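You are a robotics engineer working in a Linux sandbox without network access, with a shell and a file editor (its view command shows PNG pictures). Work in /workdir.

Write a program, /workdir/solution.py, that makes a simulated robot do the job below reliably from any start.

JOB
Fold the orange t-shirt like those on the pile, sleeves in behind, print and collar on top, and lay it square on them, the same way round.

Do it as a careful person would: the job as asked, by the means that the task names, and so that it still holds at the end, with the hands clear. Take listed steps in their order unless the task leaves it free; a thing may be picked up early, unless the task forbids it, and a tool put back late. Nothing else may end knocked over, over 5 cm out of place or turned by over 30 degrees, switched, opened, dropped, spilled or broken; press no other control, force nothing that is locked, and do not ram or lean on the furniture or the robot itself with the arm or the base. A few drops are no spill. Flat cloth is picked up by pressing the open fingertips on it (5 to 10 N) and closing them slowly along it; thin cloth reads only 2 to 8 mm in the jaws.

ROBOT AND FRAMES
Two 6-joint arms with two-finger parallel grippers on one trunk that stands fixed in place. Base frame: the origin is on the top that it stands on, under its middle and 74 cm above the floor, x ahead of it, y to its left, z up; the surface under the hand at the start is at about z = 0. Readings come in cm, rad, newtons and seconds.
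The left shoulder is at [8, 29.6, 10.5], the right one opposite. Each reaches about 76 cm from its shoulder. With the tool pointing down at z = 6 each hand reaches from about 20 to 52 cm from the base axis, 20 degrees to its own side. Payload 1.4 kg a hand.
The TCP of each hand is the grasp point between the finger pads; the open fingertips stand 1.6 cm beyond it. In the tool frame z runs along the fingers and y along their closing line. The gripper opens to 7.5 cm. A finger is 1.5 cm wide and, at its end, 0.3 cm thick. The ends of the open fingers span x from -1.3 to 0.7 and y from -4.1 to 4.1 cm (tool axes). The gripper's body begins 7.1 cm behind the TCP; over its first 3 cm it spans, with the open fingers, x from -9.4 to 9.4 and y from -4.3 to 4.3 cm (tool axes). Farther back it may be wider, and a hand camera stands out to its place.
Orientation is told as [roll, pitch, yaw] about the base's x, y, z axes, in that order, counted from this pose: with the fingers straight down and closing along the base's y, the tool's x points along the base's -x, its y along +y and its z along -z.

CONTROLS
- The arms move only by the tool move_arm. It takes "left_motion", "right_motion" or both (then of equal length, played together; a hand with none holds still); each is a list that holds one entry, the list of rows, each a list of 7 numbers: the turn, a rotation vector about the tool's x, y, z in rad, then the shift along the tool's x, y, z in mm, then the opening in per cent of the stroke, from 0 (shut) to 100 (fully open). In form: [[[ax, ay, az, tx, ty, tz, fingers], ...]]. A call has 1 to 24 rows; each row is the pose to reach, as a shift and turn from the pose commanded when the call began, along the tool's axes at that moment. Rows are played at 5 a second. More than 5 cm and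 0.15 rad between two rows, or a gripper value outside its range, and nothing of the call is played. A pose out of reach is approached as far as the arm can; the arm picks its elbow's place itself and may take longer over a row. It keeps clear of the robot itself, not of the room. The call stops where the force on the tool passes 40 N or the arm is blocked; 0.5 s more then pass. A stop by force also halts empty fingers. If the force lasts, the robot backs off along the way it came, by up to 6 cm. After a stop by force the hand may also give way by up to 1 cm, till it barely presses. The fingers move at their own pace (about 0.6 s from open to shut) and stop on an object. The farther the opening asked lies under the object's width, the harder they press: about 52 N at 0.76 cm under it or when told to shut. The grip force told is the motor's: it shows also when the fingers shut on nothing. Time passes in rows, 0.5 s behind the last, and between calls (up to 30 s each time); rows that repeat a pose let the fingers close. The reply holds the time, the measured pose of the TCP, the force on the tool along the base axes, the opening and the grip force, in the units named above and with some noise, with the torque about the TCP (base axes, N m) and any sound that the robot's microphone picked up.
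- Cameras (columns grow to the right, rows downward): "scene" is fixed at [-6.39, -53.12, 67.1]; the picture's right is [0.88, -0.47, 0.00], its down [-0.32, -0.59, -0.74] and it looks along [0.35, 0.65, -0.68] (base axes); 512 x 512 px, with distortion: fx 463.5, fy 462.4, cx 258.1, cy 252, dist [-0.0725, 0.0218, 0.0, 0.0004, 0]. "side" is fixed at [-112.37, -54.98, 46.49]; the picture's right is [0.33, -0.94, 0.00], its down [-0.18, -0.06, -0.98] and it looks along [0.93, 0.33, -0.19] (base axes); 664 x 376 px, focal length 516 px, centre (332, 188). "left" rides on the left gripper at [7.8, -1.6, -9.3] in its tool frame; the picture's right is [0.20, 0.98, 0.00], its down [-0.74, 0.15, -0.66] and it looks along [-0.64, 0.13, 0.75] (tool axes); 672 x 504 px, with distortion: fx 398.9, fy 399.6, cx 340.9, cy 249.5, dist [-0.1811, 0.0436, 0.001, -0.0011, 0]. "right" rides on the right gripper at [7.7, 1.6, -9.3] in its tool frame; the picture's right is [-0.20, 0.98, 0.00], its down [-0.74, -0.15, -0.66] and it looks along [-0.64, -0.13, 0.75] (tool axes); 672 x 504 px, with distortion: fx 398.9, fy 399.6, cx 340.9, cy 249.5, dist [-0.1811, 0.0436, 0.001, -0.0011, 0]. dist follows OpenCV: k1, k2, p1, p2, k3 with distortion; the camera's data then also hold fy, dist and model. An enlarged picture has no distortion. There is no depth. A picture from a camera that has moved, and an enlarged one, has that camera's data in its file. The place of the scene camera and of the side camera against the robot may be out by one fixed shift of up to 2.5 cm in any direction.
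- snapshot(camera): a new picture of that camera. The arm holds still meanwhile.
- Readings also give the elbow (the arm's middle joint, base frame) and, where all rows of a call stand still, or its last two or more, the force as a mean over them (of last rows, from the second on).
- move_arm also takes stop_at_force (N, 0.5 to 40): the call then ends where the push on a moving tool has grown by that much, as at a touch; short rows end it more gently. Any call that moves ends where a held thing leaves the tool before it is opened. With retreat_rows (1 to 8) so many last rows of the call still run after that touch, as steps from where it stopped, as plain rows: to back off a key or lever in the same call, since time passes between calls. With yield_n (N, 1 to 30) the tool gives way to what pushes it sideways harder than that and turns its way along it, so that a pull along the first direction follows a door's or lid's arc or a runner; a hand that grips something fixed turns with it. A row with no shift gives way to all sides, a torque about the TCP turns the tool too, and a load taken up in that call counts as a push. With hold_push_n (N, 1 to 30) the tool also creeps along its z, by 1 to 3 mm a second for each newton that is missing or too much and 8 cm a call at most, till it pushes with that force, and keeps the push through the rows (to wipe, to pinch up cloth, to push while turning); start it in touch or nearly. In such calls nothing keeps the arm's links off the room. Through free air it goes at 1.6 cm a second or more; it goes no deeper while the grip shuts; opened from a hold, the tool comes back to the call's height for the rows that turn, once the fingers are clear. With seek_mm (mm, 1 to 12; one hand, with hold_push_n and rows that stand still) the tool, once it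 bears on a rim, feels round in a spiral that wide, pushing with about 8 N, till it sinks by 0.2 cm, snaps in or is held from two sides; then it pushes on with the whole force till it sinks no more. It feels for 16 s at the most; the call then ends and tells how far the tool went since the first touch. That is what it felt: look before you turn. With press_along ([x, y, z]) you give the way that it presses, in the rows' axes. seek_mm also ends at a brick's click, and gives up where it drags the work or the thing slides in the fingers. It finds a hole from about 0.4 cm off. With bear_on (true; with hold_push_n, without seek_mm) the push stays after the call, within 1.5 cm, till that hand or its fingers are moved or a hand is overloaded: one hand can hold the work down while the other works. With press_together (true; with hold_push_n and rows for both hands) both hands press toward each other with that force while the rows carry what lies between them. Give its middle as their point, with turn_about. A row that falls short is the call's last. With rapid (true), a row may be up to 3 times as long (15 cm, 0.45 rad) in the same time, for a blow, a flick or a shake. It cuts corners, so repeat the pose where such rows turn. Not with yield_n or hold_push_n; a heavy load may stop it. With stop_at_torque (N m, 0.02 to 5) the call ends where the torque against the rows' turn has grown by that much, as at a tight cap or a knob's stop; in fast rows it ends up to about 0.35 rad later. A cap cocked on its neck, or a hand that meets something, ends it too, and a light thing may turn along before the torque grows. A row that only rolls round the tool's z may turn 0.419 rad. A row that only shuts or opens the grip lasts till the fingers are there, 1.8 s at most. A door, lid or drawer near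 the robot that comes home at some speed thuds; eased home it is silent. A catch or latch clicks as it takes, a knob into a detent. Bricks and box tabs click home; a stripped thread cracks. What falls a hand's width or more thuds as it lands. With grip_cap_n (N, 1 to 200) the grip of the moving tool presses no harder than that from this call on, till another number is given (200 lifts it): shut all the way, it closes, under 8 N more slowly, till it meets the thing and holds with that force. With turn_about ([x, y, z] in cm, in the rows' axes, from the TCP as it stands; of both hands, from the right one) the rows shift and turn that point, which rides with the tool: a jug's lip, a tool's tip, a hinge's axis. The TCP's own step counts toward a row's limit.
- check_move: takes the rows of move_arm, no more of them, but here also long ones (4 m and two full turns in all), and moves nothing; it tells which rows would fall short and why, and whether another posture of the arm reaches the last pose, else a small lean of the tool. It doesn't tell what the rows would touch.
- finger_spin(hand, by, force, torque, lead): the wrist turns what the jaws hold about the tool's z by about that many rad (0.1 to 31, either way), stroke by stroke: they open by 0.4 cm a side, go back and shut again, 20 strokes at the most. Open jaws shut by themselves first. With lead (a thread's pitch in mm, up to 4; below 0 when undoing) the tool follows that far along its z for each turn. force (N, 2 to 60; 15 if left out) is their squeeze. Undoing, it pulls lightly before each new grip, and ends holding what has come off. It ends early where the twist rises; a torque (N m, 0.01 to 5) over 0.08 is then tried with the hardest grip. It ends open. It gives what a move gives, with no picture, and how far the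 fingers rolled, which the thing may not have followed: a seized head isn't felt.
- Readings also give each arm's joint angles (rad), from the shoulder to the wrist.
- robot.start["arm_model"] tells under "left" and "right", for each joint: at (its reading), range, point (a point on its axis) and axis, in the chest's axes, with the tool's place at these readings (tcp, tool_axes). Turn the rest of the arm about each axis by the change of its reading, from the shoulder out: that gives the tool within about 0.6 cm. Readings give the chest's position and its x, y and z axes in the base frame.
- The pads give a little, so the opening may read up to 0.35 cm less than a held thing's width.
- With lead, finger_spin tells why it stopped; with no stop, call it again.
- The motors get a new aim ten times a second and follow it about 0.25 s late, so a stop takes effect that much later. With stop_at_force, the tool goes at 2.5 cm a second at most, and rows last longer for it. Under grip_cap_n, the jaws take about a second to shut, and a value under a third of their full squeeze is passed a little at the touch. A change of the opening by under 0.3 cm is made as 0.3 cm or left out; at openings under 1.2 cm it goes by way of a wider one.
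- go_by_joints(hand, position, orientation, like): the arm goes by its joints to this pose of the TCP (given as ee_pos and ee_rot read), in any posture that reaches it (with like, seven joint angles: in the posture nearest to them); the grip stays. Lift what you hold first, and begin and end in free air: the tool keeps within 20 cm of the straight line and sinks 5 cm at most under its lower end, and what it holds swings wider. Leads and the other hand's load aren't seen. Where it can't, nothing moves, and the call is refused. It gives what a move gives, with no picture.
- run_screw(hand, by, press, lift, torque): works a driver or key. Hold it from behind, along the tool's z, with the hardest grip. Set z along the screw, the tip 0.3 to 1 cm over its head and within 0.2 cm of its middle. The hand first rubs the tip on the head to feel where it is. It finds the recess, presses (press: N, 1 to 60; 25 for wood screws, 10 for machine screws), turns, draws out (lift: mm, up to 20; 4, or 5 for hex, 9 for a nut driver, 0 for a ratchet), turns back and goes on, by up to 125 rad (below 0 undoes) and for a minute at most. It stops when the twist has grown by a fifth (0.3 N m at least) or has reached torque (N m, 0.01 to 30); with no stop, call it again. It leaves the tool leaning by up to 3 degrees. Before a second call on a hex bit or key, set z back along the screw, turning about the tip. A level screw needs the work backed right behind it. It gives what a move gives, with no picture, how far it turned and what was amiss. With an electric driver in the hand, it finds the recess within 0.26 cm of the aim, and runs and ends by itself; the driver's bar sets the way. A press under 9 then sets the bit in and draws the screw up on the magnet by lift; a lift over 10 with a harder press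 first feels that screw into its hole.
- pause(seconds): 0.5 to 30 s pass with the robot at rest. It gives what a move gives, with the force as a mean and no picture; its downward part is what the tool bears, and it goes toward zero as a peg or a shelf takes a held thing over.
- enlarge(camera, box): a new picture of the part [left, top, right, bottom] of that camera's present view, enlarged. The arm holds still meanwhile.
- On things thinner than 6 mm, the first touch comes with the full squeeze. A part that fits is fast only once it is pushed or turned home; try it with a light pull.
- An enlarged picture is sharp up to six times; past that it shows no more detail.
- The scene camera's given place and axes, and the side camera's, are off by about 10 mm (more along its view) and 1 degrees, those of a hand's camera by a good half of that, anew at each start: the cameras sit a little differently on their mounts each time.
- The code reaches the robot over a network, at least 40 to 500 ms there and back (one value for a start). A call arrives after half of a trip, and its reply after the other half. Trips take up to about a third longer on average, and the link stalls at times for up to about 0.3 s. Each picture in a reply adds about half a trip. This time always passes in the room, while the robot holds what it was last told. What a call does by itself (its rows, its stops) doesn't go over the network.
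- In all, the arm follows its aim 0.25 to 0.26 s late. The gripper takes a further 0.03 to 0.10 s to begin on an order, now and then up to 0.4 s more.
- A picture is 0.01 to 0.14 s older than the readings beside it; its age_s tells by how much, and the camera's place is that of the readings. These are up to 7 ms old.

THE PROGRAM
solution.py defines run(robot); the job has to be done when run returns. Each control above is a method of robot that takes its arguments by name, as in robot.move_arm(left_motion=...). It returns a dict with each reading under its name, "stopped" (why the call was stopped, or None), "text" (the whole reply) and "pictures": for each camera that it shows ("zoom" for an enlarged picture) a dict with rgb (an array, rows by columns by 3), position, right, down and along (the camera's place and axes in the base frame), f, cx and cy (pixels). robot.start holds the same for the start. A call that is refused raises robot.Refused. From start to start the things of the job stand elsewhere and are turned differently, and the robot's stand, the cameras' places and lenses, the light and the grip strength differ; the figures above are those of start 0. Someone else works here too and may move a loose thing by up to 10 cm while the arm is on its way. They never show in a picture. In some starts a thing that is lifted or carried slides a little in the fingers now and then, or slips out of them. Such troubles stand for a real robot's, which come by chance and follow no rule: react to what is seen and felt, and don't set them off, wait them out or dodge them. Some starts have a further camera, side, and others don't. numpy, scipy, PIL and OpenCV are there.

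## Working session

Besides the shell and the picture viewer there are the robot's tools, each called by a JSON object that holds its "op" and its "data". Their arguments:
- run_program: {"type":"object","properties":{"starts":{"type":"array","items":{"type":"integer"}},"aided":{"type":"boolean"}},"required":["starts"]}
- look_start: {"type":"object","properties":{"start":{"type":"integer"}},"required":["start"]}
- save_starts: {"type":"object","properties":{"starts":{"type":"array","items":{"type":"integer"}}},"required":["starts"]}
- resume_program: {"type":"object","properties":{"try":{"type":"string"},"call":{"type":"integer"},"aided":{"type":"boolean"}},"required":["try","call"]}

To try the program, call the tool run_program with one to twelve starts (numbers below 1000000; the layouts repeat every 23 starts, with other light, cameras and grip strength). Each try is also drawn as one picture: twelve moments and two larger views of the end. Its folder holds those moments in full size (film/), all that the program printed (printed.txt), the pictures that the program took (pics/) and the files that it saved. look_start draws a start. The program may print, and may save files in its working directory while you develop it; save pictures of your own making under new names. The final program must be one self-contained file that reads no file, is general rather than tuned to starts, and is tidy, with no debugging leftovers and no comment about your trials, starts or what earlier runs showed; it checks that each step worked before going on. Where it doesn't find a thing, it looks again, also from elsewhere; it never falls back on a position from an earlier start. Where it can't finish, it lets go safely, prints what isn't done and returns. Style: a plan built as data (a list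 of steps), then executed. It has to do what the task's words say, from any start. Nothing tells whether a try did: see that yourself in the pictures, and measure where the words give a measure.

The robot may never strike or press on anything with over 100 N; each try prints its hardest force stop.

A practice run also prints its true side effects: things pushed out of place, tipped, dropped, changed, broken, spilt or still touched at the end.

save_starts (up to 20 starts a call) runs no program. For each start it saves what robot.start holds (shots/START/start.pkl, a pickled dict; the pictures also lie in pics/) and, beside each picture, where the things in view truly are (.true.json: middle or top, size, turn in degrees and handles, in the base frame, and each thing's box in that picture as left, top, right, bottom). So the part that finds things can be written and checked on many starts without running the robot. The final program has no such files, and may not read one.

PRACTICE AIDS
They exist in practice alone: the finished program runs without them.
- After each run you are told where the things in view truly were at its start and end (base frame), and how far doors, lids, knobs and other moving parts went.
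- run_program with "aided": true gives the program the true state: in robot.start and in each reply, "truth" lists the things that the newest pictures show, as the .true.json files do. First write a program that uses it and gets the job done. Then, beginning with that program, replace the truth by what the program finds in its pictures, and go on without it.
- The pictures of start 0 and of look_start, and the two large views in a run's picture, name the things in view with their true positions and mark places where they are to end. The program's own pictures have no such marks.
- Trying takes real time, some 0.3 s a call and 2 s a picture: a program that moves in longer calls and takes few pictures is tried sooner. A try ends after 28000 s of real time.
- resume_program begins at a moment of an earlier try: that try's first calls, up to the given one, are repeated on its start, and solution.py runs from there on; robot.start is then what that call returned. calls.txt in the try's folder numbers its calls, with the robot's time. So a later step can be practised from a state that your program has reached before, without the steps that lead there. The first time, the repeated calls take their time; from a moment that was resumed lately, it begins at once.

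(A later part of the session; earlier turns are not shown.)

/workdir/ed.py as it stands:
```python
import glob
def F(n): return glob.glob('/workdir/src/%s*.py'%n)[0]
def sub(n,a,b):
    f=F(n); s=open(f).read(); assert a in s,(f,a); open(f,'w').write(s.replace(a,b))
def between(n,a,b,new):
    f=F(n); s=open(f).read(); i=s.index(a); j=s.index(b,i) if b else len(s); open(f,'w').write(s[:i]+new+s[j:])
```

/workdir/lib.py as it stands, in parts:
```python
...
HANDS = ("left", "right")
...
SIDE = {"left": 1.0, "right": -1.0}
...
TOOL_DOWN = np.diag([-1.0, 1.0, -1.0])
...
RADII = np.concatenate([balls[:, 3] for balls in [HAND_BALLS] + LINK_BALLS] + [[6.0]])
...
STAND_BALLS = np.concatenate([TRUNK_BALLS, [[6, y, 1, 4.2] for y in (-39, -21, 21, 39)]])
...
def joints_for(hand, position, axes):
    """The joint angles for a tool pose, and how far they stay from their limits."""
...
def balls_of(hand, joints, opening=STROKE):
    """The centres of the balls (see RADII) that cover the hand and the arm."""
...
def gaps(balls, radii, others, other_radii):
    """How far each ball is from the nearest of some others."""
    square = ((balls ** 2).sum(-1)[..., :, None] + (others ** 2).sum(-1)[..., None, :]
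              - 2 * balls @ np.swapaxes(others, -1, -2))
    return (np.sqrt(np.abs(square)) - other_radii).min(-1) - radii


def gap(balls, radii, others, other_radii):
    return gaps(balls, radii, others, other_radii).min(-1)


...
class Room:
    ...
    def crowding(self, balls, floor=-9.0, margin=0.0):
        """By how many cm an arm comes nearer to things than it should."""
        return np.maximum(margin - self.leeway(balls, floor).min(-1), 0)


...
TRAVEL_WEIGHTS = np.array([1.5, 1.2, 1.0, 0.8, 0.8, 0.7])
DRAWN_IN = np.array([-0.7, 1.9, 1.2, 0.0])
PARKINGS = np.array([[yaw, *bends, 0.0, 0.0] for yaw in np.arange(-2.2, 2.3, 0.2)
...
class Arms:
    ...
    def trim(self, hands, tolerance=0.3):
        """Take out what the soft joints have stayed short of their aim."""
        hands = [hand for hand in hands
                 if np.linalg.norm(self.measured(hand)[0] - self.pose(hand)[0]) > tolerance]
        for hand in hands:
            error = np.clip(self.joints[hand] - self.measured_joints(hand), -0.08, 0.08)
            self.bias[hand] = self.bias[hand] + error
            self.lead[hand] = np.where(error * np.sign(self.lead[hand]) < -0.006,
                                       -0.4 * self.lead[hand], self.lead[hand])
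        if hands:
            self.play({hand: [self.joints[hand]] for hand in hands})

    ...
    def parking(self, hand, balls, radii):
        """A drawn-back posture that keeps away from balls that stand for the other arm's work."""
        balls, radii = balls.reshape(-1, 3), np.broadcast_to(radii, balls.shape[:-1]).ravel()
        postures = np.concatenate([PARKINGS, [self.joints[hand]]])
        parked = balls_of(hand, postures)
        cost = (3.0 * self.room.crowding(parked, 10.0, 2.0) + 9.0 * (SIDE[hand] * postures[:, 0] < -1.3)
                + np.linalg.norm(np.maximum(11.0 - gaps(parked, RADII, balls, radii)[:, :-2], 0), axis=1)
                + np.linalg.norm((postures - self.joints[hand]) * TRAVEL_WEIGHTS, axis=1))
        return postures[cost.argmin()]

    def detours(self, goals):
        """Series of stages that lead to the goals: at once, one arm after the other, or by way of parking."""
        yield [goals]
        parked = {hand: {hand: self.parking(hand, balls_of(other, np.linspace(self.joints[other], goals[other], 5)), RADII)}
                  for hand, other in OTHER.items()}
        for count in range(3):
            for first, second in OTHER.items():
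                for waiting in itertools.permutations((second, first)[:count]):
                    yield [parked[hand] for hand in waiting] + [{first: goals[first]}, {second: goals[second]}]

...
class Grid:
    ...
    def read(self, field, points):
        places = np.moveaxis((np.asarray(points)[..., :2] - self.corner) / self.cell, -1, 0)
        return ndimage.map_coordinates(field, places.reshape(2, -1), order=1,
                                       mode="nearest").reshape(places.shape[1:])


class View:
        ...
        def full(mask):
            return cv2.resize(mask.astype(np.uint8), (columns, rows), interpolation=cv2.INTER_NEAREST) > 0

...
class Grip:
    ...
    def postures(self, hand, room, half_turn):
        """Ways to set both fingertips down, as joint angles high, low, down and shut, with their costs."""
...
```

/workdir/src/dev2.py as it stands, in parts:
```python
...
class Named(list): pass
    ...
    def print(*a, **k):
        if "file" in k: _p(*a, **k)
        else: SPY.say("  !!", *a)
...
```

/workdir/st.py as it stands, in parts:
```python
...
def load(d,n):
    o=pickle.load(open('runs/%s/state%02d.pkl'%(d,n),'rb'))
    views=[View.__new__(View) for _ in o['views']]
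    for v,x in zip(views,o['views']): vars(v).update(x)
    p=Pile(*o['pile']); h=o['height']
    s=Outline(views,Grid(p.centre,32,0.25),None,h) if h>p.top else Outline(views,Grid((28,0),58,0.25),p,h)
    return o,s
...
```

```bash
cd /workdir && export OMP_NUM_THREADS=1 && cp -r src src_v6 && cat seq.py | head -30; python3 seq.py 037; cat st.py; cat u2.py; cat sheet.py; cat rooms.py; cat fake.py
```

```text
import sys,glob,re
ab={'lay_out/string_out':'S','lay_out/stretch':'X','lay_out/lay_by_side':'T','drag/fetch':'fetch','drag/slide':'slide','side_fold/folds':'FOLD','half_fold/folds':'HALF','delivery/deliveries':'DELIVER','drag/square_up':'NUDGE'}
for d in sorted(glob.glob('runs/%s_start*'%sys.argv[1]),key=lambda d:int(d.split('start')[1])):
    k=int(d.split('start')[1]); o='%d(L%d):'%(k,k%23); n=0
    for l in open(d+'/brief.txt'):
        w=l.split()
        if not w: continue
        if w[0]=='LOOK': n=int(w[1]); real=w[4]
        elif w[0]=='>': o+=' %d%s'%(n,ab.get(w[1],w[1].split('/')[0]))
        elif w[0]=='span': o+='%.0f'%float(w[1])
        elif w[0]=='sides': o+=' (%s%s)'%(w[1][2:],w[2])
        elif w[0]=='ok': o+=' ['+w[1][3:]+']'
        elif w[0]=='!!': o+=' !'+l.split(':')[-1].strip()[:22].replace(' ','_')
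        elif w[0] in('NO','Traceback'): o+=' '+w[0]
    print(o,real)
69(L0): 0S !a_pinch_took_no_cloth. 1S !there_is_no_clear_way_ 2S 2S 2S 2S 2S 3X53 (59n30) 4T48 5X54 6X56 (81n2) 7T45 (91n0) 8T45 [half_open] 9FOLD [strip] 10slide [strip] 11HALF !a_pinch_took_no_cloth. [strip] 12HALF [packet] 13slide 14X34 15S !there_is_no_clear_way_ 16S !there_is_no_clear_way_ 17S 17S 17S 17S 17S !there_is_no_clear_way_ 18S !there_is_no_clear_way_ 19S 19S 19S 19S 19S real=2353
70(L1): 0S 1S 2X51 3X53 (88n1) 4T46 (89n0) 5T45 (90n1) 6T44 [half_open] 7FOLD !a_pinch_took_no_cloth. [half_open] 8FOLD [strip] 9HALF [packet] 10slide 11X33 12S 13S 14X50 (91n2) 15T42 real=2383
72(L3): 0S 1X41 2X48 (66n2) 3X52 (64n2) 4T44 (62n1) 5T42 (87n1) 6T41 (86n1) 7T !a_pose_was_out_of_reac42 (65n44) 8T48 9X48 10X48 11X45 12X51 13X51 real=2368
73(L4): 0S 1X !a_pinch_took_no_cloth.38 2X42 3X52 4X53 (66n2) 5T49 (58n1) 6T47 (85n0) 7T !the_held_thing_left_th52 8X28 9X52 10X55 (87n2) 11T45 (92n1) 12T44 (91n1) 13T44 (88n1) 14T44 [half_open] 15FOLD [strip] real=2325
74(L5): 0S 1S 2X52 3X45 4X52 5X46 6X !a_pinch_took_no_cloth.44 7X52 8X48 9X47 10S 11S 12X52 13X !the_held_thing_left_th42 14X47 real=2381
75(L6): 0S 1X40 (77n1) 2T37 (86n3) 3T40 [half_open] 4slide [half_open] 5slide [half_open] 6slide [half_open] 7slide [half_open] 8X53 9X46 10X47 11X48 12X48 13X !a_pinch_took_no_cloth.38 14X48 15S 16X46 real=2365
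78(L9): 0S 1S 2X !a_pinch_took_no_cloth.46 3X52 4X53 (71n4) 5T !a_pinch_took_no_cloth.38 (70n5) 6T !there_is_no_clear_way_ (68n4) 7T 7T 7T 7T 7T 7T 7T 7fetch (73n4) 8T !a_pose_was_out_of_reac (73n5) 9T48 (80n2) 10T45 (86n1) 11T45 (90n1) 12T44 13X53 14X53 (83n2) 15T45 (88n1) 16T41 (82n1) 17T43 (88n3) 18T43 real=2306
79(L10): 0S 1S 2X51 (62n1) 3T44 (92n1) 4T45 [half_open] 5FOLD [strip] 6HALF [packet] 7DELIVER [stacked] 8NUDGE 9X !the_force_on_the_tool_32 10X !the_force_on_the_tool_33 11X 11X 11X 11X 11X 11X 11X46 12X51 13X52 14X52 15X37 real=2343
82(L13): 0S 1S 2X48 3X !a_pinch_took_no_cloth.51 4X54 (81n2) 5T43 (82n0) 6T46 (94n2) 7T45 [half_open] 8FOLD [strip] 9slide [strip] 10HALF !a_pinch_took_no_cloth. [strip] 11HALF 12X37 13X45 14X53 15X !the_held_thing_left_th46 16S real=2327
85(L16): 0S 1S 2X48 3X !a_pinch_took_no_cloth.40 4X50 5X54 (82n3) 6T46 (87n2) 7T46 (84n3) 8T44 (85n2) 9T !the_held_thing_left_th51 10X50 11X41 12X49 13X48 (73n2) 14T44 (81n3) 15T45 real=2312
91(L22): 0S !there_is_no_clear_way_ 1S !there_is_no_clear_way_ 2S 2S 2S !there_is_no_clear_way_ 3S 3S 3S !a_pose_was_out_of_reac 4S 4S 4S 4S 4S 4S 4S 5S !there_is_no_clear_way_ 6S !there_is_no_clear_way_ 7S 7S 7S 7S 7S !there_is_no_clear_way_ 8S 8S 8S 8S 8S 9X52 (68n3) 10T45 (77n2) 11T45 (85n2) 12T45 (91n2) 13T !the_held_thing_left_th52 14X40 15X50 (71n3) 16T50 (63n2) 17T44 18X52 19X52 (62n2) 20T44 real=2369
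278(L2): 0S 1X44 2X50 3X54 (70n1) 4T47 (89n1) 5T44 (89n1) 6T44 [half_open] 7FOLD [strip] 8HALF 9X34 10S !a_pinch_took_no_cloth. 11S 12X53 13X48 real=2350
from lib import *
import pickle,glob,re,os
np.set_printoptions(precision=1, suppress=True, linewidth=200)
def load(d,n):
    o=pickle.load(open('runs/%s/state%02d.pkl'%(d,n),'rb'))
    views=[View.__new__(View) for _ in o['views']]
    for v,x in zip(views,o['views']): vars(v).update(x)
    p=Pile(*o['pile']); h=o['height']
    s=Outline(views,Grid(p.centre,32,0.25),None,h) if h>p.top else Outline(views,Grid((28,0),58,0.25),p,h)
    return o,s
def from_mask(mask,pr,grid):
    s=Outline.__new__(Outline); s.grid=grid; s.mask=mask; s.print=pr; s.print_area=pr.sum()*grid.cell**2; s.height=0.4
    s.area,s.centre=mask.sum()*grid.cell**2,grid.points[mask].mean(0)
    s.depth=grid.cell*(ndimage.distance_transform_edt(mask)-ndimage.distance_transform_edt(~mask))
    s.outward=-unit(np.stack(np.gradient(ndimage.gaussian_filter(s.depth,0.6/grid.cell)),-1)+1e-9)
    rim=max(cv2.findContours(mask.astype(np.uint8),cv2.RETR_EXTERNAL,cv2.CHAIN_APPROX_NONE)[0],key=len)
    s.rim=grid.points[rim[:,0,1],rim[:,0,0]]; return s
G=Grid((28,0),58,0.25)
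def moves(d):
    out={}; n=None
    for l in open('runs/%s/brief.txt'%d):
        m=re.match(r'LOOK (\d+)',l)
        if m: n=int(m.group(1)); out[n]=dict(name='-',grips={},broke=False,line='')
        if l.startswith('  >'): out[n].update(name=l.split()[1],line=l,grips={h:np.array(list(map(float,p.split()))) for h,p in re.findall(r' ([LR])\[([^\]]*)\]',l)})
        if l.startswith('   PARAM'): out[n]['P']=eval(l[9:])
        if l.startswith('  !!') and n is not None: out[n]['broke']=True
    return out
def states(run):
    f='cache/st_%s.pkl'%run
    if not os.path.exists(f):
        R=[]
        for d in sorted([os.path.basename(d) for d in glob.glob('runs/%s_start*'%run)],key=lambda d:int(d.split('start')[1])):
            M=moves(d)
            for n in M:
                if n and M[n-1]['broke'] and M[n]['broke']: continue
                if os.path.exists('runs/%s/mask%02d.pkl'%(d,n)):
                    o=pickle.load(open('runs/%s/mask%02d.pkl'%(d,n),'rb'))
                    if o['shape']==G.points.shape[:2]: R.append(dict(o,d=d,n=n,by=M.get(n-1),next=M[n]))
                    continue
                o,s=load(d,n)
                if s.grid.points.shape!=G.points.shape: continue
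                R.append(dict(d=d,n=n,mask=np.packbits(s.mask),pr=np.packbits(s.print),truth=o['truth'],by=M.get(n-1),next=M[n]))
        pickle.dump(R,open(f,'wb'))
    return pickle.load(open(f,'rb'))
def outline(r):
    sh=G.points.shape[:2]; u=lambda m:np.unpackbits(m)[:sh[0]*sh[1]].reshape(sh).astype(bool)
    return from_mask(u(r['mask']),u(r['pr']),G)
def room_for(o):
    room=Room(); room.walls,room.edges=o['walls']; room.pile=Pile(*o['pile']); return room
def thaw(x):
    if isinstance(x, tuple) and isinstance(x[0], str) and x[0] in "PF": return (Placement if x[0] == "P" else Form)(*thaw(x[1:]))
    if isinstance(x, dict): return {k: thaw(v) for k, v in x.items()}
    return type(x)(thaw(v) for v in x) if isinstance(x, (list, tuple)) else x
def job_for(d,n):
    o,s=load(d,n); job=Job.__new__(Job); job.room=room_for(o); job.shirt=s; job.random=np.random.default_rng(0); vars(job).update(thaw(o['job'])); job.o=o; return job
from st import *
import mont
I=[]
for k,n in((69,13),(69,14),(79,7),(278,9),(70,10),(70,11),(79,8),(79,9)):
    o,s=load('037_start%d'%k,n); g=Grid(s.centre,15,0.125); h=s.height+0.7
    V=sorted(s.views,key=lambda v:-(v.from_above(v.clear,g,h)*v.steepness(g)**.3).mean())[:2]
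    for v in V:
        im=v.from_above(v.rgb,g,h); red=np.log(cv2.GaussianBlur(im[...,0],(0,0),1)+5); cl=v.from_above(shrunk(v.cloth,2),g,h)>.99
        red=np.where(cl,red,np.median(red[cl]))
        dark=cv2.morphologyEx(red,cv2.MORPH_CLOSE,disc(10))-red; m=cl&(s.grid.read(s.depth,g.points)>1.0)
        x=(np.clip(dark*m/0.5,0,1)*255).astype(np.uint8)
        I+=[np.ascontiguousarray(im[::-1,::-1,::-1]).astype(np.uint8),np.ascontiguousarray(x[::-1,::-1])]
        cv2.putText(I[-1],'%d.%d %.1f %.1f %.1f'%(k,n,*[((dark>t)&m).sum()*g.cell**2 for t in(.15,.25,.35)]),(3,14),0,.5,255)
cv2.imwrite('v/m.png',mont.mont(I,8))
# sheet.py RUN size cols starts(with optional :a-b)
import sys,glob,cv2,numpy as np
sz,cols=int(sys.argv[2]),int(sys.argv[3]); I=[]
for a in sys.argv[4:]:
    k,_,r=a.partition(':'); lo,_,hi=(r or '0-99').partition('-'); hi=hi or lo
    for f in sorted(glob.glob('runs/%s_start%s/top*.png'%(sys.argv[1],k))):
        n=int(f.split('top')[1][:-4])
        if int(lo)<=n<=int(hi): im=cv2.resize(cv2.imread(f),(sz,sz),interpolation=cv2.INTER_AREA); cv2.putText(im,'%s.%d'%(k,n),(2,12),0,0.45,(0,255,255),1); I.append(im)
while len(I)%cols: I.append(0*I[0])
cv2.imwrite('v/m.png',np.vstack([np.hstack(I[i:i+cols]) for i in range(0,len(I),cols)]))
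import numpy as np
from lib import *
PILES={0:(40,-43,-52),3:(42,-31.5,-37),5:(44,-28.5,-63),6:(51,-37,-17),7:(48,-40,-53),8:(41,-44,-51),9:(50,-45,-28),11:(47,-26,-59),14:(41,-37,-64),16:(42,-42,-31),17:(52,-37,-30),18:(41,-40,-18),20:(49,-43,-65),22:(39,-35,-43),
2:(23,-52,-107),4:(27,-49,-86),10:(29,-28,-109),13:(29,-25,-63),15:(29,-42,-102),19:(26,-37,-84),1:(-22,-21,-135),12:(-18,-21,-115),21:(-25,-21,-155)}
def room_of(k):
    r=Room(); H=lambda a:heading(np.radians(a))
    if k in (2,4,10,13,15,19): r.walls=[(H(0),62)]; r.edges=[(H(90),38),(H(180),7)]
    elif k in (1,12,21): r.walls=[(H(-45),49)]; r.edges=[(H(135),22)]
    else: r.walls=[(H(45),48)]; r.edges=[(H(135),22),(H(-135),22)]
    x,y,a=PILES[k]; r.pile=Pile(np.array([x,y],float),np.radians(a+90),np.array([21.5,23.]),4.1); return r
# kinematic stand-in robot for dry runs
import pickle,numpy as np,copy,json
from scipy.spatial.transform import Rotation as Rot
import solution as S
class Fake:
    class Refused(Exception): pass
    def __init__(s,start):
        s.start=pickle.load(open(f'/workdir/shots/{start}/start.pkl','rb'))
        s.start['truth']=json.load(open(f'/workdir/shots/{start}/pics/000_scene.true.json'))['things']
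        s.st=copy.copy(s.start); s.c={h:(np.array(s.st[h+'_ee_pos']),Rot.from_euler('xyz',s.st[h+'_ee_rot']).as_matrix()@S.TOOL_DOWN) for h in S.HANDS}
    def move_arm(s,**k):
        m=3 if k.get('rapid') else 1
        for h in S.HANDS:
            if h+'_motion' in k:
                p,R=q0=s.c[h]
                for i,r in enumerate(k[h+'_motion'][0]):
                    q=(p+R@np.array(r[3:6])/10,R@Rot.from_rotvec(r[:3]).as_matrix())
                    if S.joints_for(h,*q)[1]<-0.02: print('!!!! unreachable',h,i,q[0],S.joints_for(h,*q))
                    if np.linalg.norm(q[0]-q0[0])>5*m or S.angle_between(q[1],q0[1])>0.15*m: print('!!!! too long',np.linalg.norm(q[0]-q0[0]),S.angle_between(q[1],q0[1]))
                    q0=q
                s.c[h]=q;n=i+1; s.st[h+'_width']=max(0.3,round(r[6]*.075,2))
                s.st[h+'_ee_pos']=list(q[0].round(2));s.st[h+'_ee_rot']=list(Rot.from_matrix(q[1]@S.TOOL_DOWN).as_euler('xyz'))
        s.st['t']+=n*.2+.5
        return copy.copy(s.st)
    def snapshot(s,camera): return {**s.st,'pictures':{camera:s.st['pictures'][camera]}}
    def pause(s,seconds): return s.st
    def check_move(s,**k): return {'text':'ok'}
    def go_by_joints(s,**k): return s.st
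```

```bash
cd /workdir && cat runs/037_start79/brief.txt; cat m23.py; cat why.py; cat seg.py
```

```text
LOOK 0 @66 t=78 real=102 cpu=15 area 380 print 0 views 2
   pile [ 28.6 -27.7] -110.0 [21.9 20.5] 4.0 true ([29.3, -27.9], -109.0) ([29.1, -27.5], -111.0)
SURVEY [(0, 61.5), (92, 45.0), (178, 9.0), (-89, 73.5)] left 21 [20.2 -8.1] 78 -1 right 8 [28.7 36.3] -100 1
  > lay_out/string_out [ 49.8 -14.5] -156 -1 47.0 cost 0.8 after 0 R[12.5 -4.4]
   widths 0.38
LOOK 1 @80 t=103 real=236 cpu=17 area 452 print 0 views 2
  > lay_out/string_out [17.4 -3.8] 145 -1 47.0 cost 0.3 after 0 L[40.9 21.6]
   widths 0.27
LOOK 2 @98 t=132 real=351 cpu=20 area 695 print 0 views 4
  > lay_out/stretch [14.8 16.6] -99 1 36.0 51.0 cost 0.5 after 0 L[47.  34.1] R[17.5 -2.9]
   widths 0.38 0.35
   span 50.7
LOOK 3 @121 t=166 real=476 cpu=25 area 1472 print 0 views 6
   sides 0.62 n1
  > lay_out/lay_by_side [14.1 16.3] -100 1 38.0 40.5 cost 1.2 after 0 L[40.8  3.4] R[8.7 7.6]
   widths 0.3 0.3
   span 44.3
LOOK 4 @145 t=200 real=618 cpu=31 area 1351 print 23 views 6
   sides 0.92 n1
  > lay_out/lay_by_side [14.1 16.3] -100 1 38.0 40.5 cost 0.7 after 0 L[35.1 33.5] R[29.7 -5. ]
   widths 0.41 0.43
   span 45.3
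#157 work move real=740 t=224.0 L1(19.9,38.4,1.5) e(0.3,0.0,-0.1) F(0.0,-1.0,0.5) w2.48 R1(11.7,-5.3,1.5) e(0.3,0.8,-0.1) F(0.6,0.1,2.5) w2.51  right hand out of reach, approached as far as the arm can: row 1 (row 1: the arm can't take that pose from this posture; short by 0.0 cm and 0.052 rad)
LOOK 5 @162 t=231 real=763 cpu=36 area 1379 print 0 views 2
   ok is_half_open [26.8 36.6] -100 [11.4 11.1]
  > side_fold/folds [26.8 36.6] -99 1 cost 0.2 after 0 L[43.1 33.5] R[45.4 -2. ]
   widths 0.19 0.35
LOOK 6 @179 t=257 real=841 cpu=39 area 1065 print 0 views 4
   ok is_strip [26.8 37.1] -101 [22.7 47.1]
  > half_fold/folds [26.8 37.1] -101 1 47.11975826345892 (21, 0.336) cost 4.0 after 0 L[27.9 -8.8] R[ 7.4 -5.6]
   widths 0.24 0.3
LOOK 7 @201 t=288 real=994 cpu=43 area 547 print 58 views 4
   ok is_packet [27.3 -2.3] 95 [24.5 23.2]
  > delivery/deliveries [27.3 -2.3] 95 -1 [ 17.3 -24.2] -18 -1 4.0 cost 3.3 after 0 L[13.9 15.4] R[36.6 16.9]
   widths 0.35 0.38
LOOK 8 @234 t=336 real=1324 cpu=47 area 568 print 63 views 3
   pile [ 28.4 -27.8] -108.0 [22.  20.1] 4.0 true ([29.3, -27.9], -109.0) ([29.1, -27.5], -111.0)
   TRUE corners [11.1  8.5] [-13.9   7.9] [-15.8 -13.3] [10.8 -4.9] neck [-1.1 10. ] top 9.8 piles ([29.3, -27.9], -109.0) ([29.1, -27.5], -111.0)
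   ok is_stacked [ 17.2 -22.1] -17 [24.5 23.2]
  > drag/square_up [ 17.2 -22.1] -17 -1 [ 17.6 -23.9] -18 -1 4.0 cost 0.0 after 0 R[ 31.4 -37.8]
   widths 0.65
LOOK 9 @253 t=362 real=1430 cpu=49 area 583 print 41 views 3
   TRUE corners [12.1 10.1] [-16.5   6.4] [-15.6 -12.9] [10.9 -5.1] neck [ 3.4 11.5] top 10.7 piles ([29.2, -27.3], -106.0) ([29.0, -27.2], -109.0)
  > lay_out/stretch [15.1 19.8] -100 1 36.0 42.0 cost 0.6 after 0 L[ 21.4 -11.2] R[ 35.5 -39.1]
#258 work move real=1481 t=371.4 L4(21.3,-11.4,1.4) e(-0.2,-0.8,2.6) F(-3.1,4.7,-2.5) w4.4 R4(36.4,-39.8,4.5) e(1.5,-0.9,5.1) F(-0.8,-0.1,2.7) w4.4 stopped in row 4 (right hand): the force on the tool passed its limit at 40 N (the readings are from after the stop); the commanded pose is now the measured one
  !! A move had to be broken off: stopped in row 4 (right hand): the force on the tool passed its limit at 40 N (the readings are from after the stop); the commanded pose is now the measured one.
   span 32.3
LOOK 10 @270 t=385 real=1520 cpu=52 area 595 print 50 views 3
   TRUE corners [11.  12.1] [-16.6   6.7] [-14.4 -14. ] [11.  -5.4] neck [ 3.9 12.4] top 9.7 piles ([29.3, -27.5], -104.0) ([29.1, -27.5], -107.0)
  > lay_out/stretch [15.5 19.9] -100 1 36.0 42.0 cost 0.8 after 0 L[ 20.3 -12.4] R[ 36.7 -39.4]
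#275 work move real=1559 t=393.1 L4(20.0,-12.1,1.3) e(-0.1,-0.3,2.5) F(-0.5,3.6,-1.1) w4.48 R4(37.2,-40.1,4.4) e(1.1,-0.9,5.1) F(-0.8,0.4,2.1) w4.48 stopped in row 4 (right hand): the force on the tool passed its limit at 40 N (the readings are from after the stop); the commanded pose is now the measured one heard: thud
  !! A move had to be broken off: stopped in row 4 (right hand): the force on the tool passed its limit at 40 N (the readings are from after the stop); the commanded pose is now the measured one.
   span 33.0
LOOK 11 @287 t=407 real=1603 cpu=54 area 595 print 50 views 3
   TRUE corners [15.7  0.3] [11.3 12.1] [-16.6   6.8] [-14.5 -13.8] neck [ 4.7 12.9] top 8.9 piles ([29.5, -27.6], -102.0) ([29.3, -27.8], -105.0)
  > lay_out/stretch [15.6 20.1] -100 1 36.0 42.0 cost 0.8 after 0 L[ 20.3 -12.9] R[ 36.9 -39.1]
  > lay_out/stretch [16.7 16.2] -99 1 36.0 42.0 cost 0.8 after 0 L[ 20.3 -12.9] R[ 36.9 -39.1]
  > lay_out/stretch [15.7 19.3] -100 1 36.0 42.0 cost 1.0 after 0 L[ 20.3 -12.9] R[ 26.7 -41.7]
  > lay_out/stretch [14.6 10.8] -110 1 36.0 42.0 cost 1.2 after 0 L[ 20.3 -12.9] R[ 26.7 -41.7]
  > lay_out/stretch [15.2 19.8] -100 1 36.0 42.0 cost 0.9 after 0 L[ 20.3 -12.9] R[ 30.3 -41.6]
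  > lay_out/stretch [16.3 15.8] -100 1 36.0 42.0 cost 0.9 after 0 L[ 20.3 -12.9] R[ 30.3 -41.6]
  > lay_out/stretch [15.3 20. ] -100 1 36.0 42.0 cost 1.1 after 0 L[ 36.2 -15. ] R[ 26.7 -41.7]
   widths 0.41 0.46
   span 45.6
#302 work move real=1793 t=436.1 L1(21.5,41.9,1.3) e(0.9,-0.3,-0.3) F(-0.7,-1.3,2.4) w2.51 R1(12.5,-1.0,1.9) e(0.0,1.6,0.2) F(-0.6,-0.1,-0.3) w2.48  right hand out of reach, approached as far as the arm can: row 1 (row 1: the arm can't take that pose from this posture; short by 0.0 cm and 0.052 rad)
LOOK 12 @311 t=447 real=1829 cpu=63 area 893 print 63 views 4
  > lay_out/stretch [14.1 16.7] -99 1 36.0 51.0 cost 0.4 after 0 L[19.7 44.1] R[20.3 -3.9]
   widths 0.27 0.24
   span 51.3
LOOK 13 @330 t=477 real=1940 cpu=67 area 957 print 0 views 4
  > lay_out/stretch [14.9 16.2] -99 1 36.0 51.0 cost 0.4 after 0 L[18.8 42.8] R[25.7 -6.2]
   widths 0.3 0.27
   span 52.2
LOOK 14 @348 t=506 real=2068 cpu=70 area 694 print 0 views 4
  > lay_out/stretch [13.9 16.3] -101 1 36.0 51.0 cost 0.4 after 0 L[19.9 43.6] R[23.3 -4.6]
   widths 0.16 0.32
   span 52.4
LOOK 15 @367 t=536 real=2203 cpu=73 area 684 print 26 views 4
  > lay_out/stretch [15.2 20.4] -100 1 36.0 42.0 cost 1.0 after 0 L[33.3 10. ] R[ 7.  -8.7]
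   widths 0.24 0.38
   span 36.6
LOOK 16 @381 t=562 real=2343 cpu=76 area 1256 print 0 views 2
ENOUGH
from maps import *
W=21.3; ims=[]
for k in [0,3,5,6,7,8,9,11,14,16,17,18,20,22,2,4,10,13,15,19,1,12,21]:
    room=room_of(k); sh=[]; t='L%d'%k
    for hands,col in ((HANDS,(200,0,0)),(HANDS[::-1],(0,140,0))):
        c,P=work_places(room,W,hands,np.random.default_rng(0))[0]; sh.append((P.on_table(np.minimum(PATTERN,[W/2,99])),col)); t+=' %.0f'%c
    ims.append(mapimg(room,sh,t,0.38))
sheet(ims,6)
# why.py DIR N STEP : why proposals are refused
from st import *
import st,sys,maps
d=sys.argv[1]; d='../../tmp/dry/'+d if d.isdigit() else d
ims=[]
for n in sys.argv[2].split(','):
    o=pickle.load(open('runs/%s/state%02d.pkl'%(d,int(n)),'rb')); job=Job.__new__(Job); job.room=room_for(o); job.random=np.random.default_rng(0); vars(job).update(thaw(o['job']))
    job.shirt=outline(pickle.load(open('runs/%s/mask%02d.pkl'%(d,int(n)),'rb'))) if 'tmp' in d else load(d,int(n))[1]
    k=int(sys.argv[3])
    if k: print('holds',holds(job,PLAN[k-1]))
    import lib; lib.find_pile=lambda *a:None; Job.views_of_pile=lambda s:None
    for options,cov,known in itertools.islice(PLAN[k].propose(job),int(sys.argv[4]) if len(sys.argv)>4 else 8):
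        txt=[]
        for grips in options[:2]:
            txt.append(' '.join('%s%s%s'%(h[0],g.point,[len(g.postures(h,job.room,i)[1]) for i in (0,1)]) for h,g in grips.items()))
            for cost,post in pinch_choices(job.room,grips):
                r=Route(job.room,{h:g.path for h,g in grips.items()},{h:w[3]+(w[1]-w[2])/2 for h,w in post.items()},{h:upright(pose_of(h,w[3])[1]) for h,w in post.items()})
                p,t,l=r.measure(np.stack(list(r.ways.values()),1)); txt.append('(c%.1f+%.1f pos%.1f@%d/%d lee%.1f)'%(cost,r.cost,abs(p).max(),abs(p).max(1).argmax(),len(p),l.min()))
        if txt==globals().get("prev"): continue
        prev=txt; print(n,*txt)
        ims.append(maps.mapimg(job.room,[(job.shirt.rim[::4],(0,0,0))]+[(np.array([g.point]+[s[:2] for s in g.path]),(200,0,0) if h=='left' else (0,0,255)) for h,g in options[0].items()],n,0.5))
maps.sheet(ims,8)
# seg.py RUN start look : the calls of one move, and its hand pictures (list in /tmp/seg)
import sys,re,glob
d='runs/%s_start%s'%tuple(sys.argv[1:3]); n=int(sys.argv[3]); on=False; k=0; P=[p for p in sorted(glob.glob(d+'/pics/*.png'),key=lambda p:int(p.split('/')[-1].split('_')[0])) if '/000_' not in p]; out=[]
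for l in open(d+'/dev.txt'):
    if l.startswith('LOOK'): on=int(l.split()[1])==n
    if ' snap ' in l:
        if on and ' work ' in l: out.append(k)
        k+=1; continue
    if on and ' look' not in l and ' paus ' not in l and len(sys.argv)<5: print(re.sub(r' work move real=\d+ t=[\d.]+','',l.rstrip())[:190])
calls=[l for l in open(d+'/calls.txt')]
import pickle,cv2
f=open(d+'/log.pkl','rb'); k=0; names=[]
while out and k<=out[-1]:
    name,kw,r,tag=pickle.load(f)
    if name=='snapshot':
        if k in out:
            c,p=next(iter(r['pictures'].items())); fn='/tmp/s_%s_%s_%d_%s.png'%(sys.argv[2],n,k,c[0]); cv2.imwrite(fn,cv2.imdecode(p['png'],1)[...,::-1]); names.append(fn)
        k+=1
open('/tmp/seg','a').write(' '.join(names)+' ')
```

```bash
cd /workdir && export OMP_NUM_THREADS=1 && rm -f v/m.png && python3 sheet.py 037 300 6 78:11-12 78:16-19 85:7-9 85:15-16 72:6-7 91:12-13 73:13 75:4 70:7
```

```text
(no output)
```

View /workdir/v/m.png

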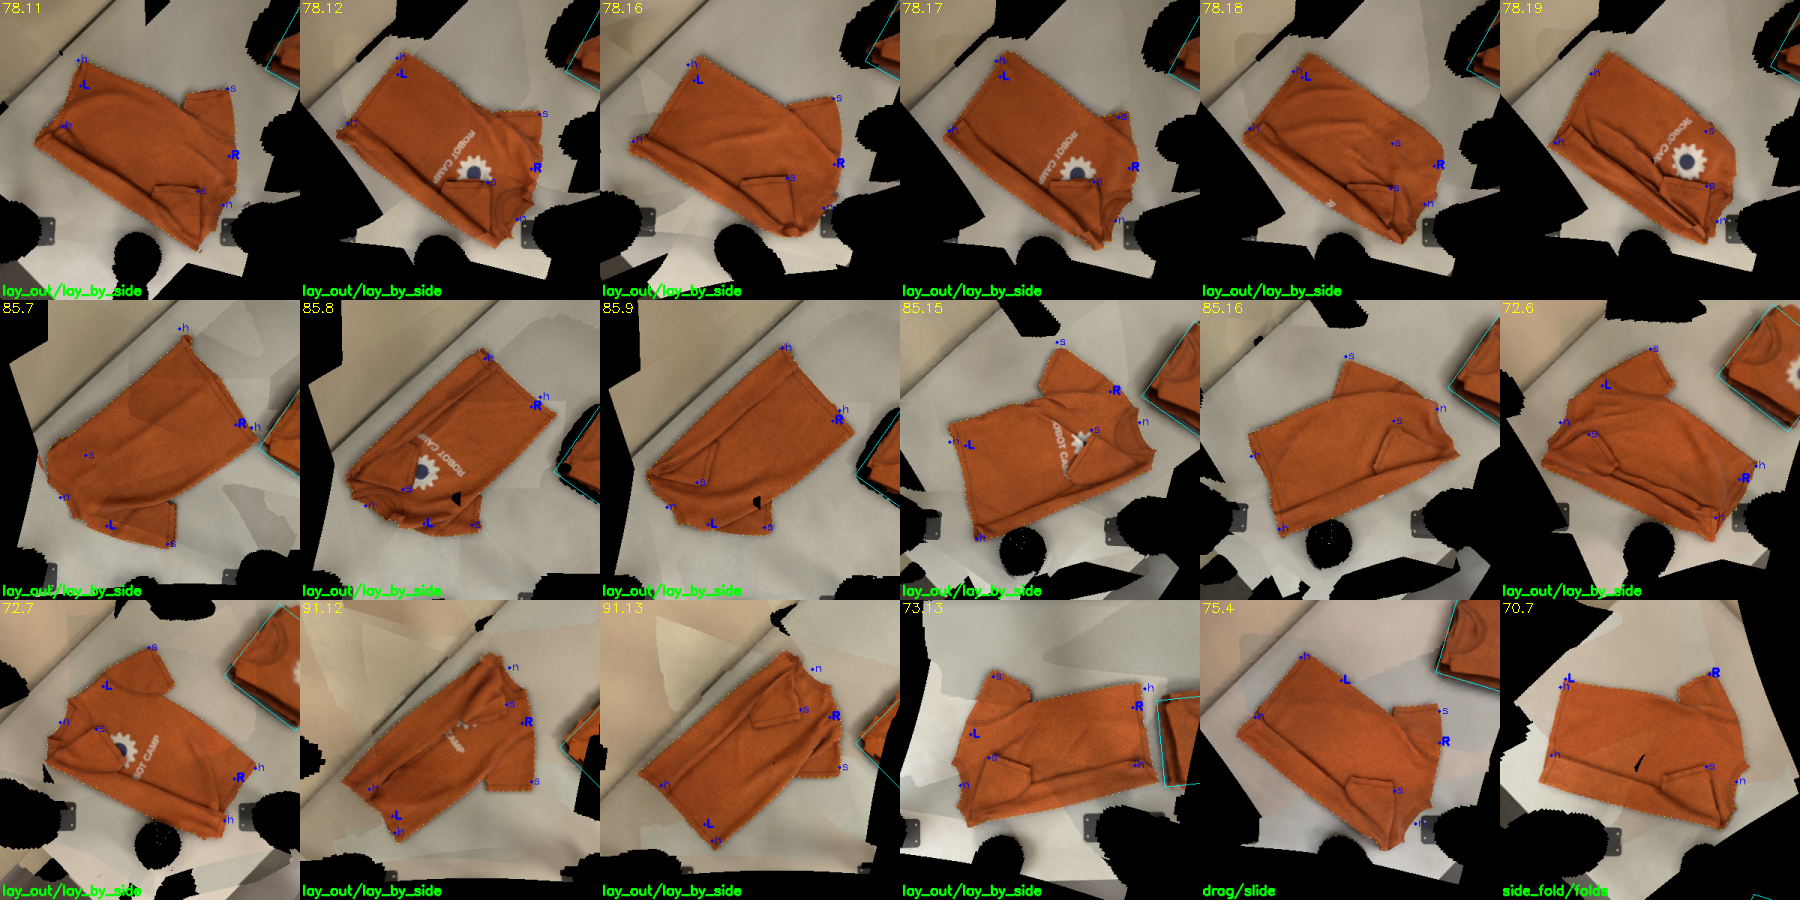

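```bash
cd /workdir && export OMP_NUM_THREADS=1 && cat > /tmp/e1.py <<'EOF'
import sys; sys.path.insert(0,'/workdir')
from ed import *
between('p2','''        parked = balls_of(hand, postures)
        cost = (3.0''','''    def detours''','''        turned_in = np.c_[np.full(len(postures), -0.6 * SIDE[hand]), postures[:, 1:]]
        swept = balls_of(hand, np.linspace(postures, turned_in, 9))
        cost = (3.0 * self.room.crowding(swept, 10.0, 2.0).max(0) + 9.0 * (SIDE[hand] * postures[:, 0] < -1.5)
                + np.linalg.norm(np.maximum(11.0 - gaps(swept[0], RADII, balls, radii)[:, :-2], 0), axis=1)
                + np.linalg.norm((postures - self.joints[hand]) * TRAVEL_WEIGHTS, axis=1))
        return postures[cost.argmin()]

''')
sub('p2','''            self.bias[hand] = self.bias[hand] + error
''','''            self.bias[hand] = self.bias[hand] + TRIM_GAIN * error
''')
sub('p2','''DRAWN_IN = np''','''TRIM_GAIN = np.array([1.0, 1.1, 0.85, 0.6, 1.1, 1.0])
DRAWN_IN = np''')
EOF
python3 /tmp/e1.py; cat t32.py; cat maps.py; grep -h "out of reach" runs/037*/brief.txt | sed 's/.*t=[0-9.]* //' | cut -c1-260 | head -20
```

```text
from st import *
import sys,time
def arms_for(job):
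    a=Arms.__new__(Arms); a.room=job.room; a.random=np.random.default_rng(0); vars(a).update(job.o['arms']); return a
if __name__=='__main__':
  for d,n in (('037_start69',1),('037_start69',15),('037_start78',6),('037_start91',0),('037_start91',5)):
    job=job_for(d,n); a=arms_for(job); job.arms=a
    for options,*_ in spread(job):
        m=possible(job.room,options)
        if m: break
    goals={h:m.postures[h][0] if h in m.grips else a.parking(h,balls_of(o,np.concatenate([m.postures[o],m.route.ways[o]])),RADII+4) for h,o in OTHER.items()}
    print(d,n,[(h,g.point) for h,g in m.grips.items()])
    for h in HANDS:
        b=balls_of(h,goals[h]); lw=job.room.leeway(b)
        print('  ',h,a.joints[h],'->',goals[h],'leeway %.1f @%d'%(lw.min(),lw.argmin()),'curves',[len(a.curves(h,a.joints[h],goals[h],s)) for s in(.7,1.2,1.8)])
from rooms import *
def mapimg(room,shapes=(),title='',cell=0.35):
    g=Grid((20,-8),58,cell); c=room.clearance(g.points)
    im=np.where((c>0)[...,None],235,120).astype(np.uint8).repeat(3,-1); im[room.pile.distance(g.points)<0]=(0,120,255)
    for h,ch in zip(HANDS,(0,2)): im[...,ch]=np.where((room.strain(h,g.points)<2)&(c>0),200,im[...,ch])
    im=np.ascontiguousarray(im[::-1,::-1]); n=len(im)-1
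    px=lambda p:(n-((np.asarray(p)[...,:2]-g.corner)/g.cell)[...,::-1]).round().astype(np.int32)
    p=room.pile; cv2.polylines(im,[px([p.centre,p.centre+10*p.axes[1]])],False,(0,0,0),1)
    for pts,col in shapes: cv2.polylines(im,[px(pts)],True,col,1)
    cv2.putText(im,title,(3,14),0,0.45,(0,0,0),1); return im
def sheet(ims,cols,name='v/m.png'):
    ims=list(ims)+[ims[0]*0]*(-len(ims)%cols)
    cv2.imwrite(name,np.vstack([np.hstack(ims[i:i+cols]) for i in range(0,len(ims),cols)]))
def rect(P,w,a,b): return P.on_table([[-w/2,a],[w/2,a],[w/2,b],[0,b-2],[-w/2,b]])
if __name__=='__main__':
    import sys; W=21.6; ims=[]
    for k in map(int,sys.argv[1:]):
        room=room_of(k)
        for hand,sense in itertools.product(HANDS,(1,-1)):
            c,P=next(placements(lambda p:spread_cost(room,p,W,hand),[sense])); t=TOWS[tow_costs(room,P,W).argmin()]
            ims.append(mapimg(room,[(P.on_table(np.minimum(PATTERN,[W/2,99])),(200,0,0)),(rect(folded(towed(P,*t)),W,0,24),(0,0,255))],'L%d %s %d c%.0f'%(k,hand,sense,c)))
    sheet(ims,4)
L10(21.6,23.4,5.3) e(1.4,-1.5,3.7) F(-0.1,-0.2,2.1) w0.34 R10(4.1,-14.4,5.9) e(1.6,0.7,4.2) F(7.4,-0.3,1.1) w0.19  right hand out of reach, approached as far as the arm can: row 6 (row 6: the arm would meet the robot's body; short by 0.7 cm and 0.087 rad)
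  !! A move had to be broken off: a pose was out of reach.
L14(37.4,-13.3,10.6) e(-1.0,1.8,1.8) F(-4.5,8.4,-3.9) w3.92  left hand out of reach, approached as far as the arm can: row 14 (row 14: the arm would meet the other arm; short by 2.4 cm and 0.052 rad)
  !! A move had to be broken off: a pose was out of reach.
L1(19.9,38.4,1.5) e(0.3,0.0,-0.1) F(0.0,-1.0,0.5) w2.48 R1(11.7,-5.3,1.5) e(0.3,0.8,-0.1) F(0.6,0.1,2.5) w2.51  right hand out of reach, approached as far as the arm can: row 1 (row 1: the arm can't take that pose from this posture; short by 0.0 cm and 0.052 r
L1(21.5,41.9,1.3) e(0.9,-0.3,-0.3) F(-0.7,-1.3,2.4) w2.51 R1(12.5,-1.0,1.9) e(0.0,1.6,0.2) F(-0.6,-0.1,-0.3) w2.48  right hand out of reach, approached as far as the arm can: row 1 (row 1: the arm can't take that pose from this posture; short by 0.0 cm and 0.0
R13(13.9,-2.7,11.7) e(4.7,3.7,2.7) F(0.4,0.2,1.8) w4.72  right hand out of reach, approached as far as the arm can: row 12 (row 12: the arm would meet the other arm; short by 3.2 cm and 0.192 rad)
  !! A move had to be broken off: a pose was out of reach.
R4(13.9,-3.1,11.6) e(-0.3,0.6,-8.7) F(-2.1,-1.0,-1.3) w2.48  right hand out of reach, approached as far as the arm can: row 1 (row 1: the arm would meet the other arm; short by 2.3 cm and 0.035 rad)
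```

```bash
cd /workdir && export OMP_NUM_THREADS=1 && cat > u4.py <<'EOF'
from st import *
import sys
for d in glob.glob('runs/%s_start*'%sys.argv[1]):
    if 'out of reach' not in open(d+'/brief.txt').read(): continue
    f=open(d+'/log.pkl','rb'); mis=pickle.load(open(d+'/state00.pkl','rb'))['arms']['misread']
    while True:
        try: name,kw,r,tag=pickle.load(f)
        except EOFError: break
        if 'out of reach' in r.get('text',''):
            J={h:joints_for(h,np.array(r[h+'_ee_pos']),Rotation.from_euler('xyz',r[h+'_ee_rot']).as_matrix()@TOOL_DOWN)[0] for h in HANDS}
            B={h:balls_of(h,J[h],r[h+'_width']) for h in HANDS}
            D=np.linalg.norm(B['left'][:,None]-B['right'],axis=-1)-RADII[:,None]-RADII
            with np.printoptions(precision=2): print(d[-4:],tag,[k for k in kw],r['text'].split('(row')[1][:50],'gap %.1f'%D.min(),np.unravel_index(D.argmin(),D.shape),'\n   ',*[(J[h],r['state']['joints'][h]-mis[h],round(gap(B[h][:-3],RADII[:-3],STAND_BALLS[:,:3],STAND_BALLS[:,3]),1)) for h in HANDS])
EOF
python3 u4.py 037 | sed 's/array//g; s/np.int64//g; s/np.float64//g'
```

```text
rt78 work ['left_motion', 'rapid']  14: the arm would meet the other arm; short by 2. gap 0.5 ((13), (1)) 
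    (([-0.93,  0.59,  1.14,  0.77, -0.  , -0.02]), ([-0.94,  0.68,  1.07,  0.75,  0.01,  0.02]), (17.1)) (([-0.03,  0.19,  1.33,  1.4 ,  0.9 ,  1.61]), ([-0.03,  0.16,  1.35,  1.41,  0.89,  1.59]), (20.7))
rt79 work ['left_motion', 'right_motion']  1: the arm can't take that pose from this posture gap 12.2 ((22), (13)) 
    (([ 1.1 ,  0.01,  2.36,  0.99, -0.41, -0.4 ]), ([ 1.09,  0.02,  2.35,  1.01, -0.4 , -0.4 ]), (6.2)) (([ 1.46,  0.46,  1.74,  1.24, -0.29,  0.52]), ([ 1.46,  0.48,  1.73,  1.28, -0.27,  0.52]), (2.6))
rt79 work ['left_motion', 'right_motion']  1: the arm can't take that pose from this posture gap 19.3 ((22), (13)) 
    (([ 0.58, -0.24,  2.4 ,  0.85, -0.15,  1.04]), ([ 0.59, -0.24,  2.4 ,  0.88, -0.12,  1.03]), (7.2)) (([1.14, 0.42, 1.74, 1.15, 0.13, 0.99]), ([1.14, 0.45, 1.73, 1.21, 0.1 , 0.97]), (2.6))
rt72 work ['left_motion', 'right_motion']  6: the arm would meet the robot's body; short by  gap 19.5 ((13), (13)) 
    (([-0.88, -0.53,  2.49,  1.03,  0.24,  0.82]), ([-0.9 , -0.45,  2.6 ,  0.95,  0.25,  0.8 ]), (8.7)) (([ 1.85, -0.2 ,  2.22,  1.26, -0.27,  0.66]), ([ 2.32,  0.15,  2.27,  1.25, -0.6 ,  1.01]), (-0.6))
rt91 work ['right_motion', 'rapid']  12: the arm would meet the other arm; short by 3. gap -0.3 ((3), (13)) 
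    (([-0.87, -0.34,  1.64,  1.29, -0.45, -1.54]), ([-0.88, -0.35,  1.66,  1.28, -0.45, -1.56]), (13.0)) (([ 1.08, -0.  ,  1.82,  1.13,  0.12,  0.88]), ([ 1.33, -0.01,  1.9 ,  1.19, -0.04,  0.75]), (6.7))
rt91 work ['right_motion']  1: the arm would meet the other arm; short by 2.3 gap -0.1 ((3), (13)) 
    (([-0.87, -0.34,  1.64,  1.29, -0.45, -1.54]), ([-0.88, -0.35,  1.66,  1.28, -0.45, -1.56]), (13.0)) (([ 1.08, -0.01,  1.82,  1.14,  0.11,  0.87]), ([ 1.07, -0.13,  1.6 ,  1.32,  0.1 ,  0.89]), (6.9))
```

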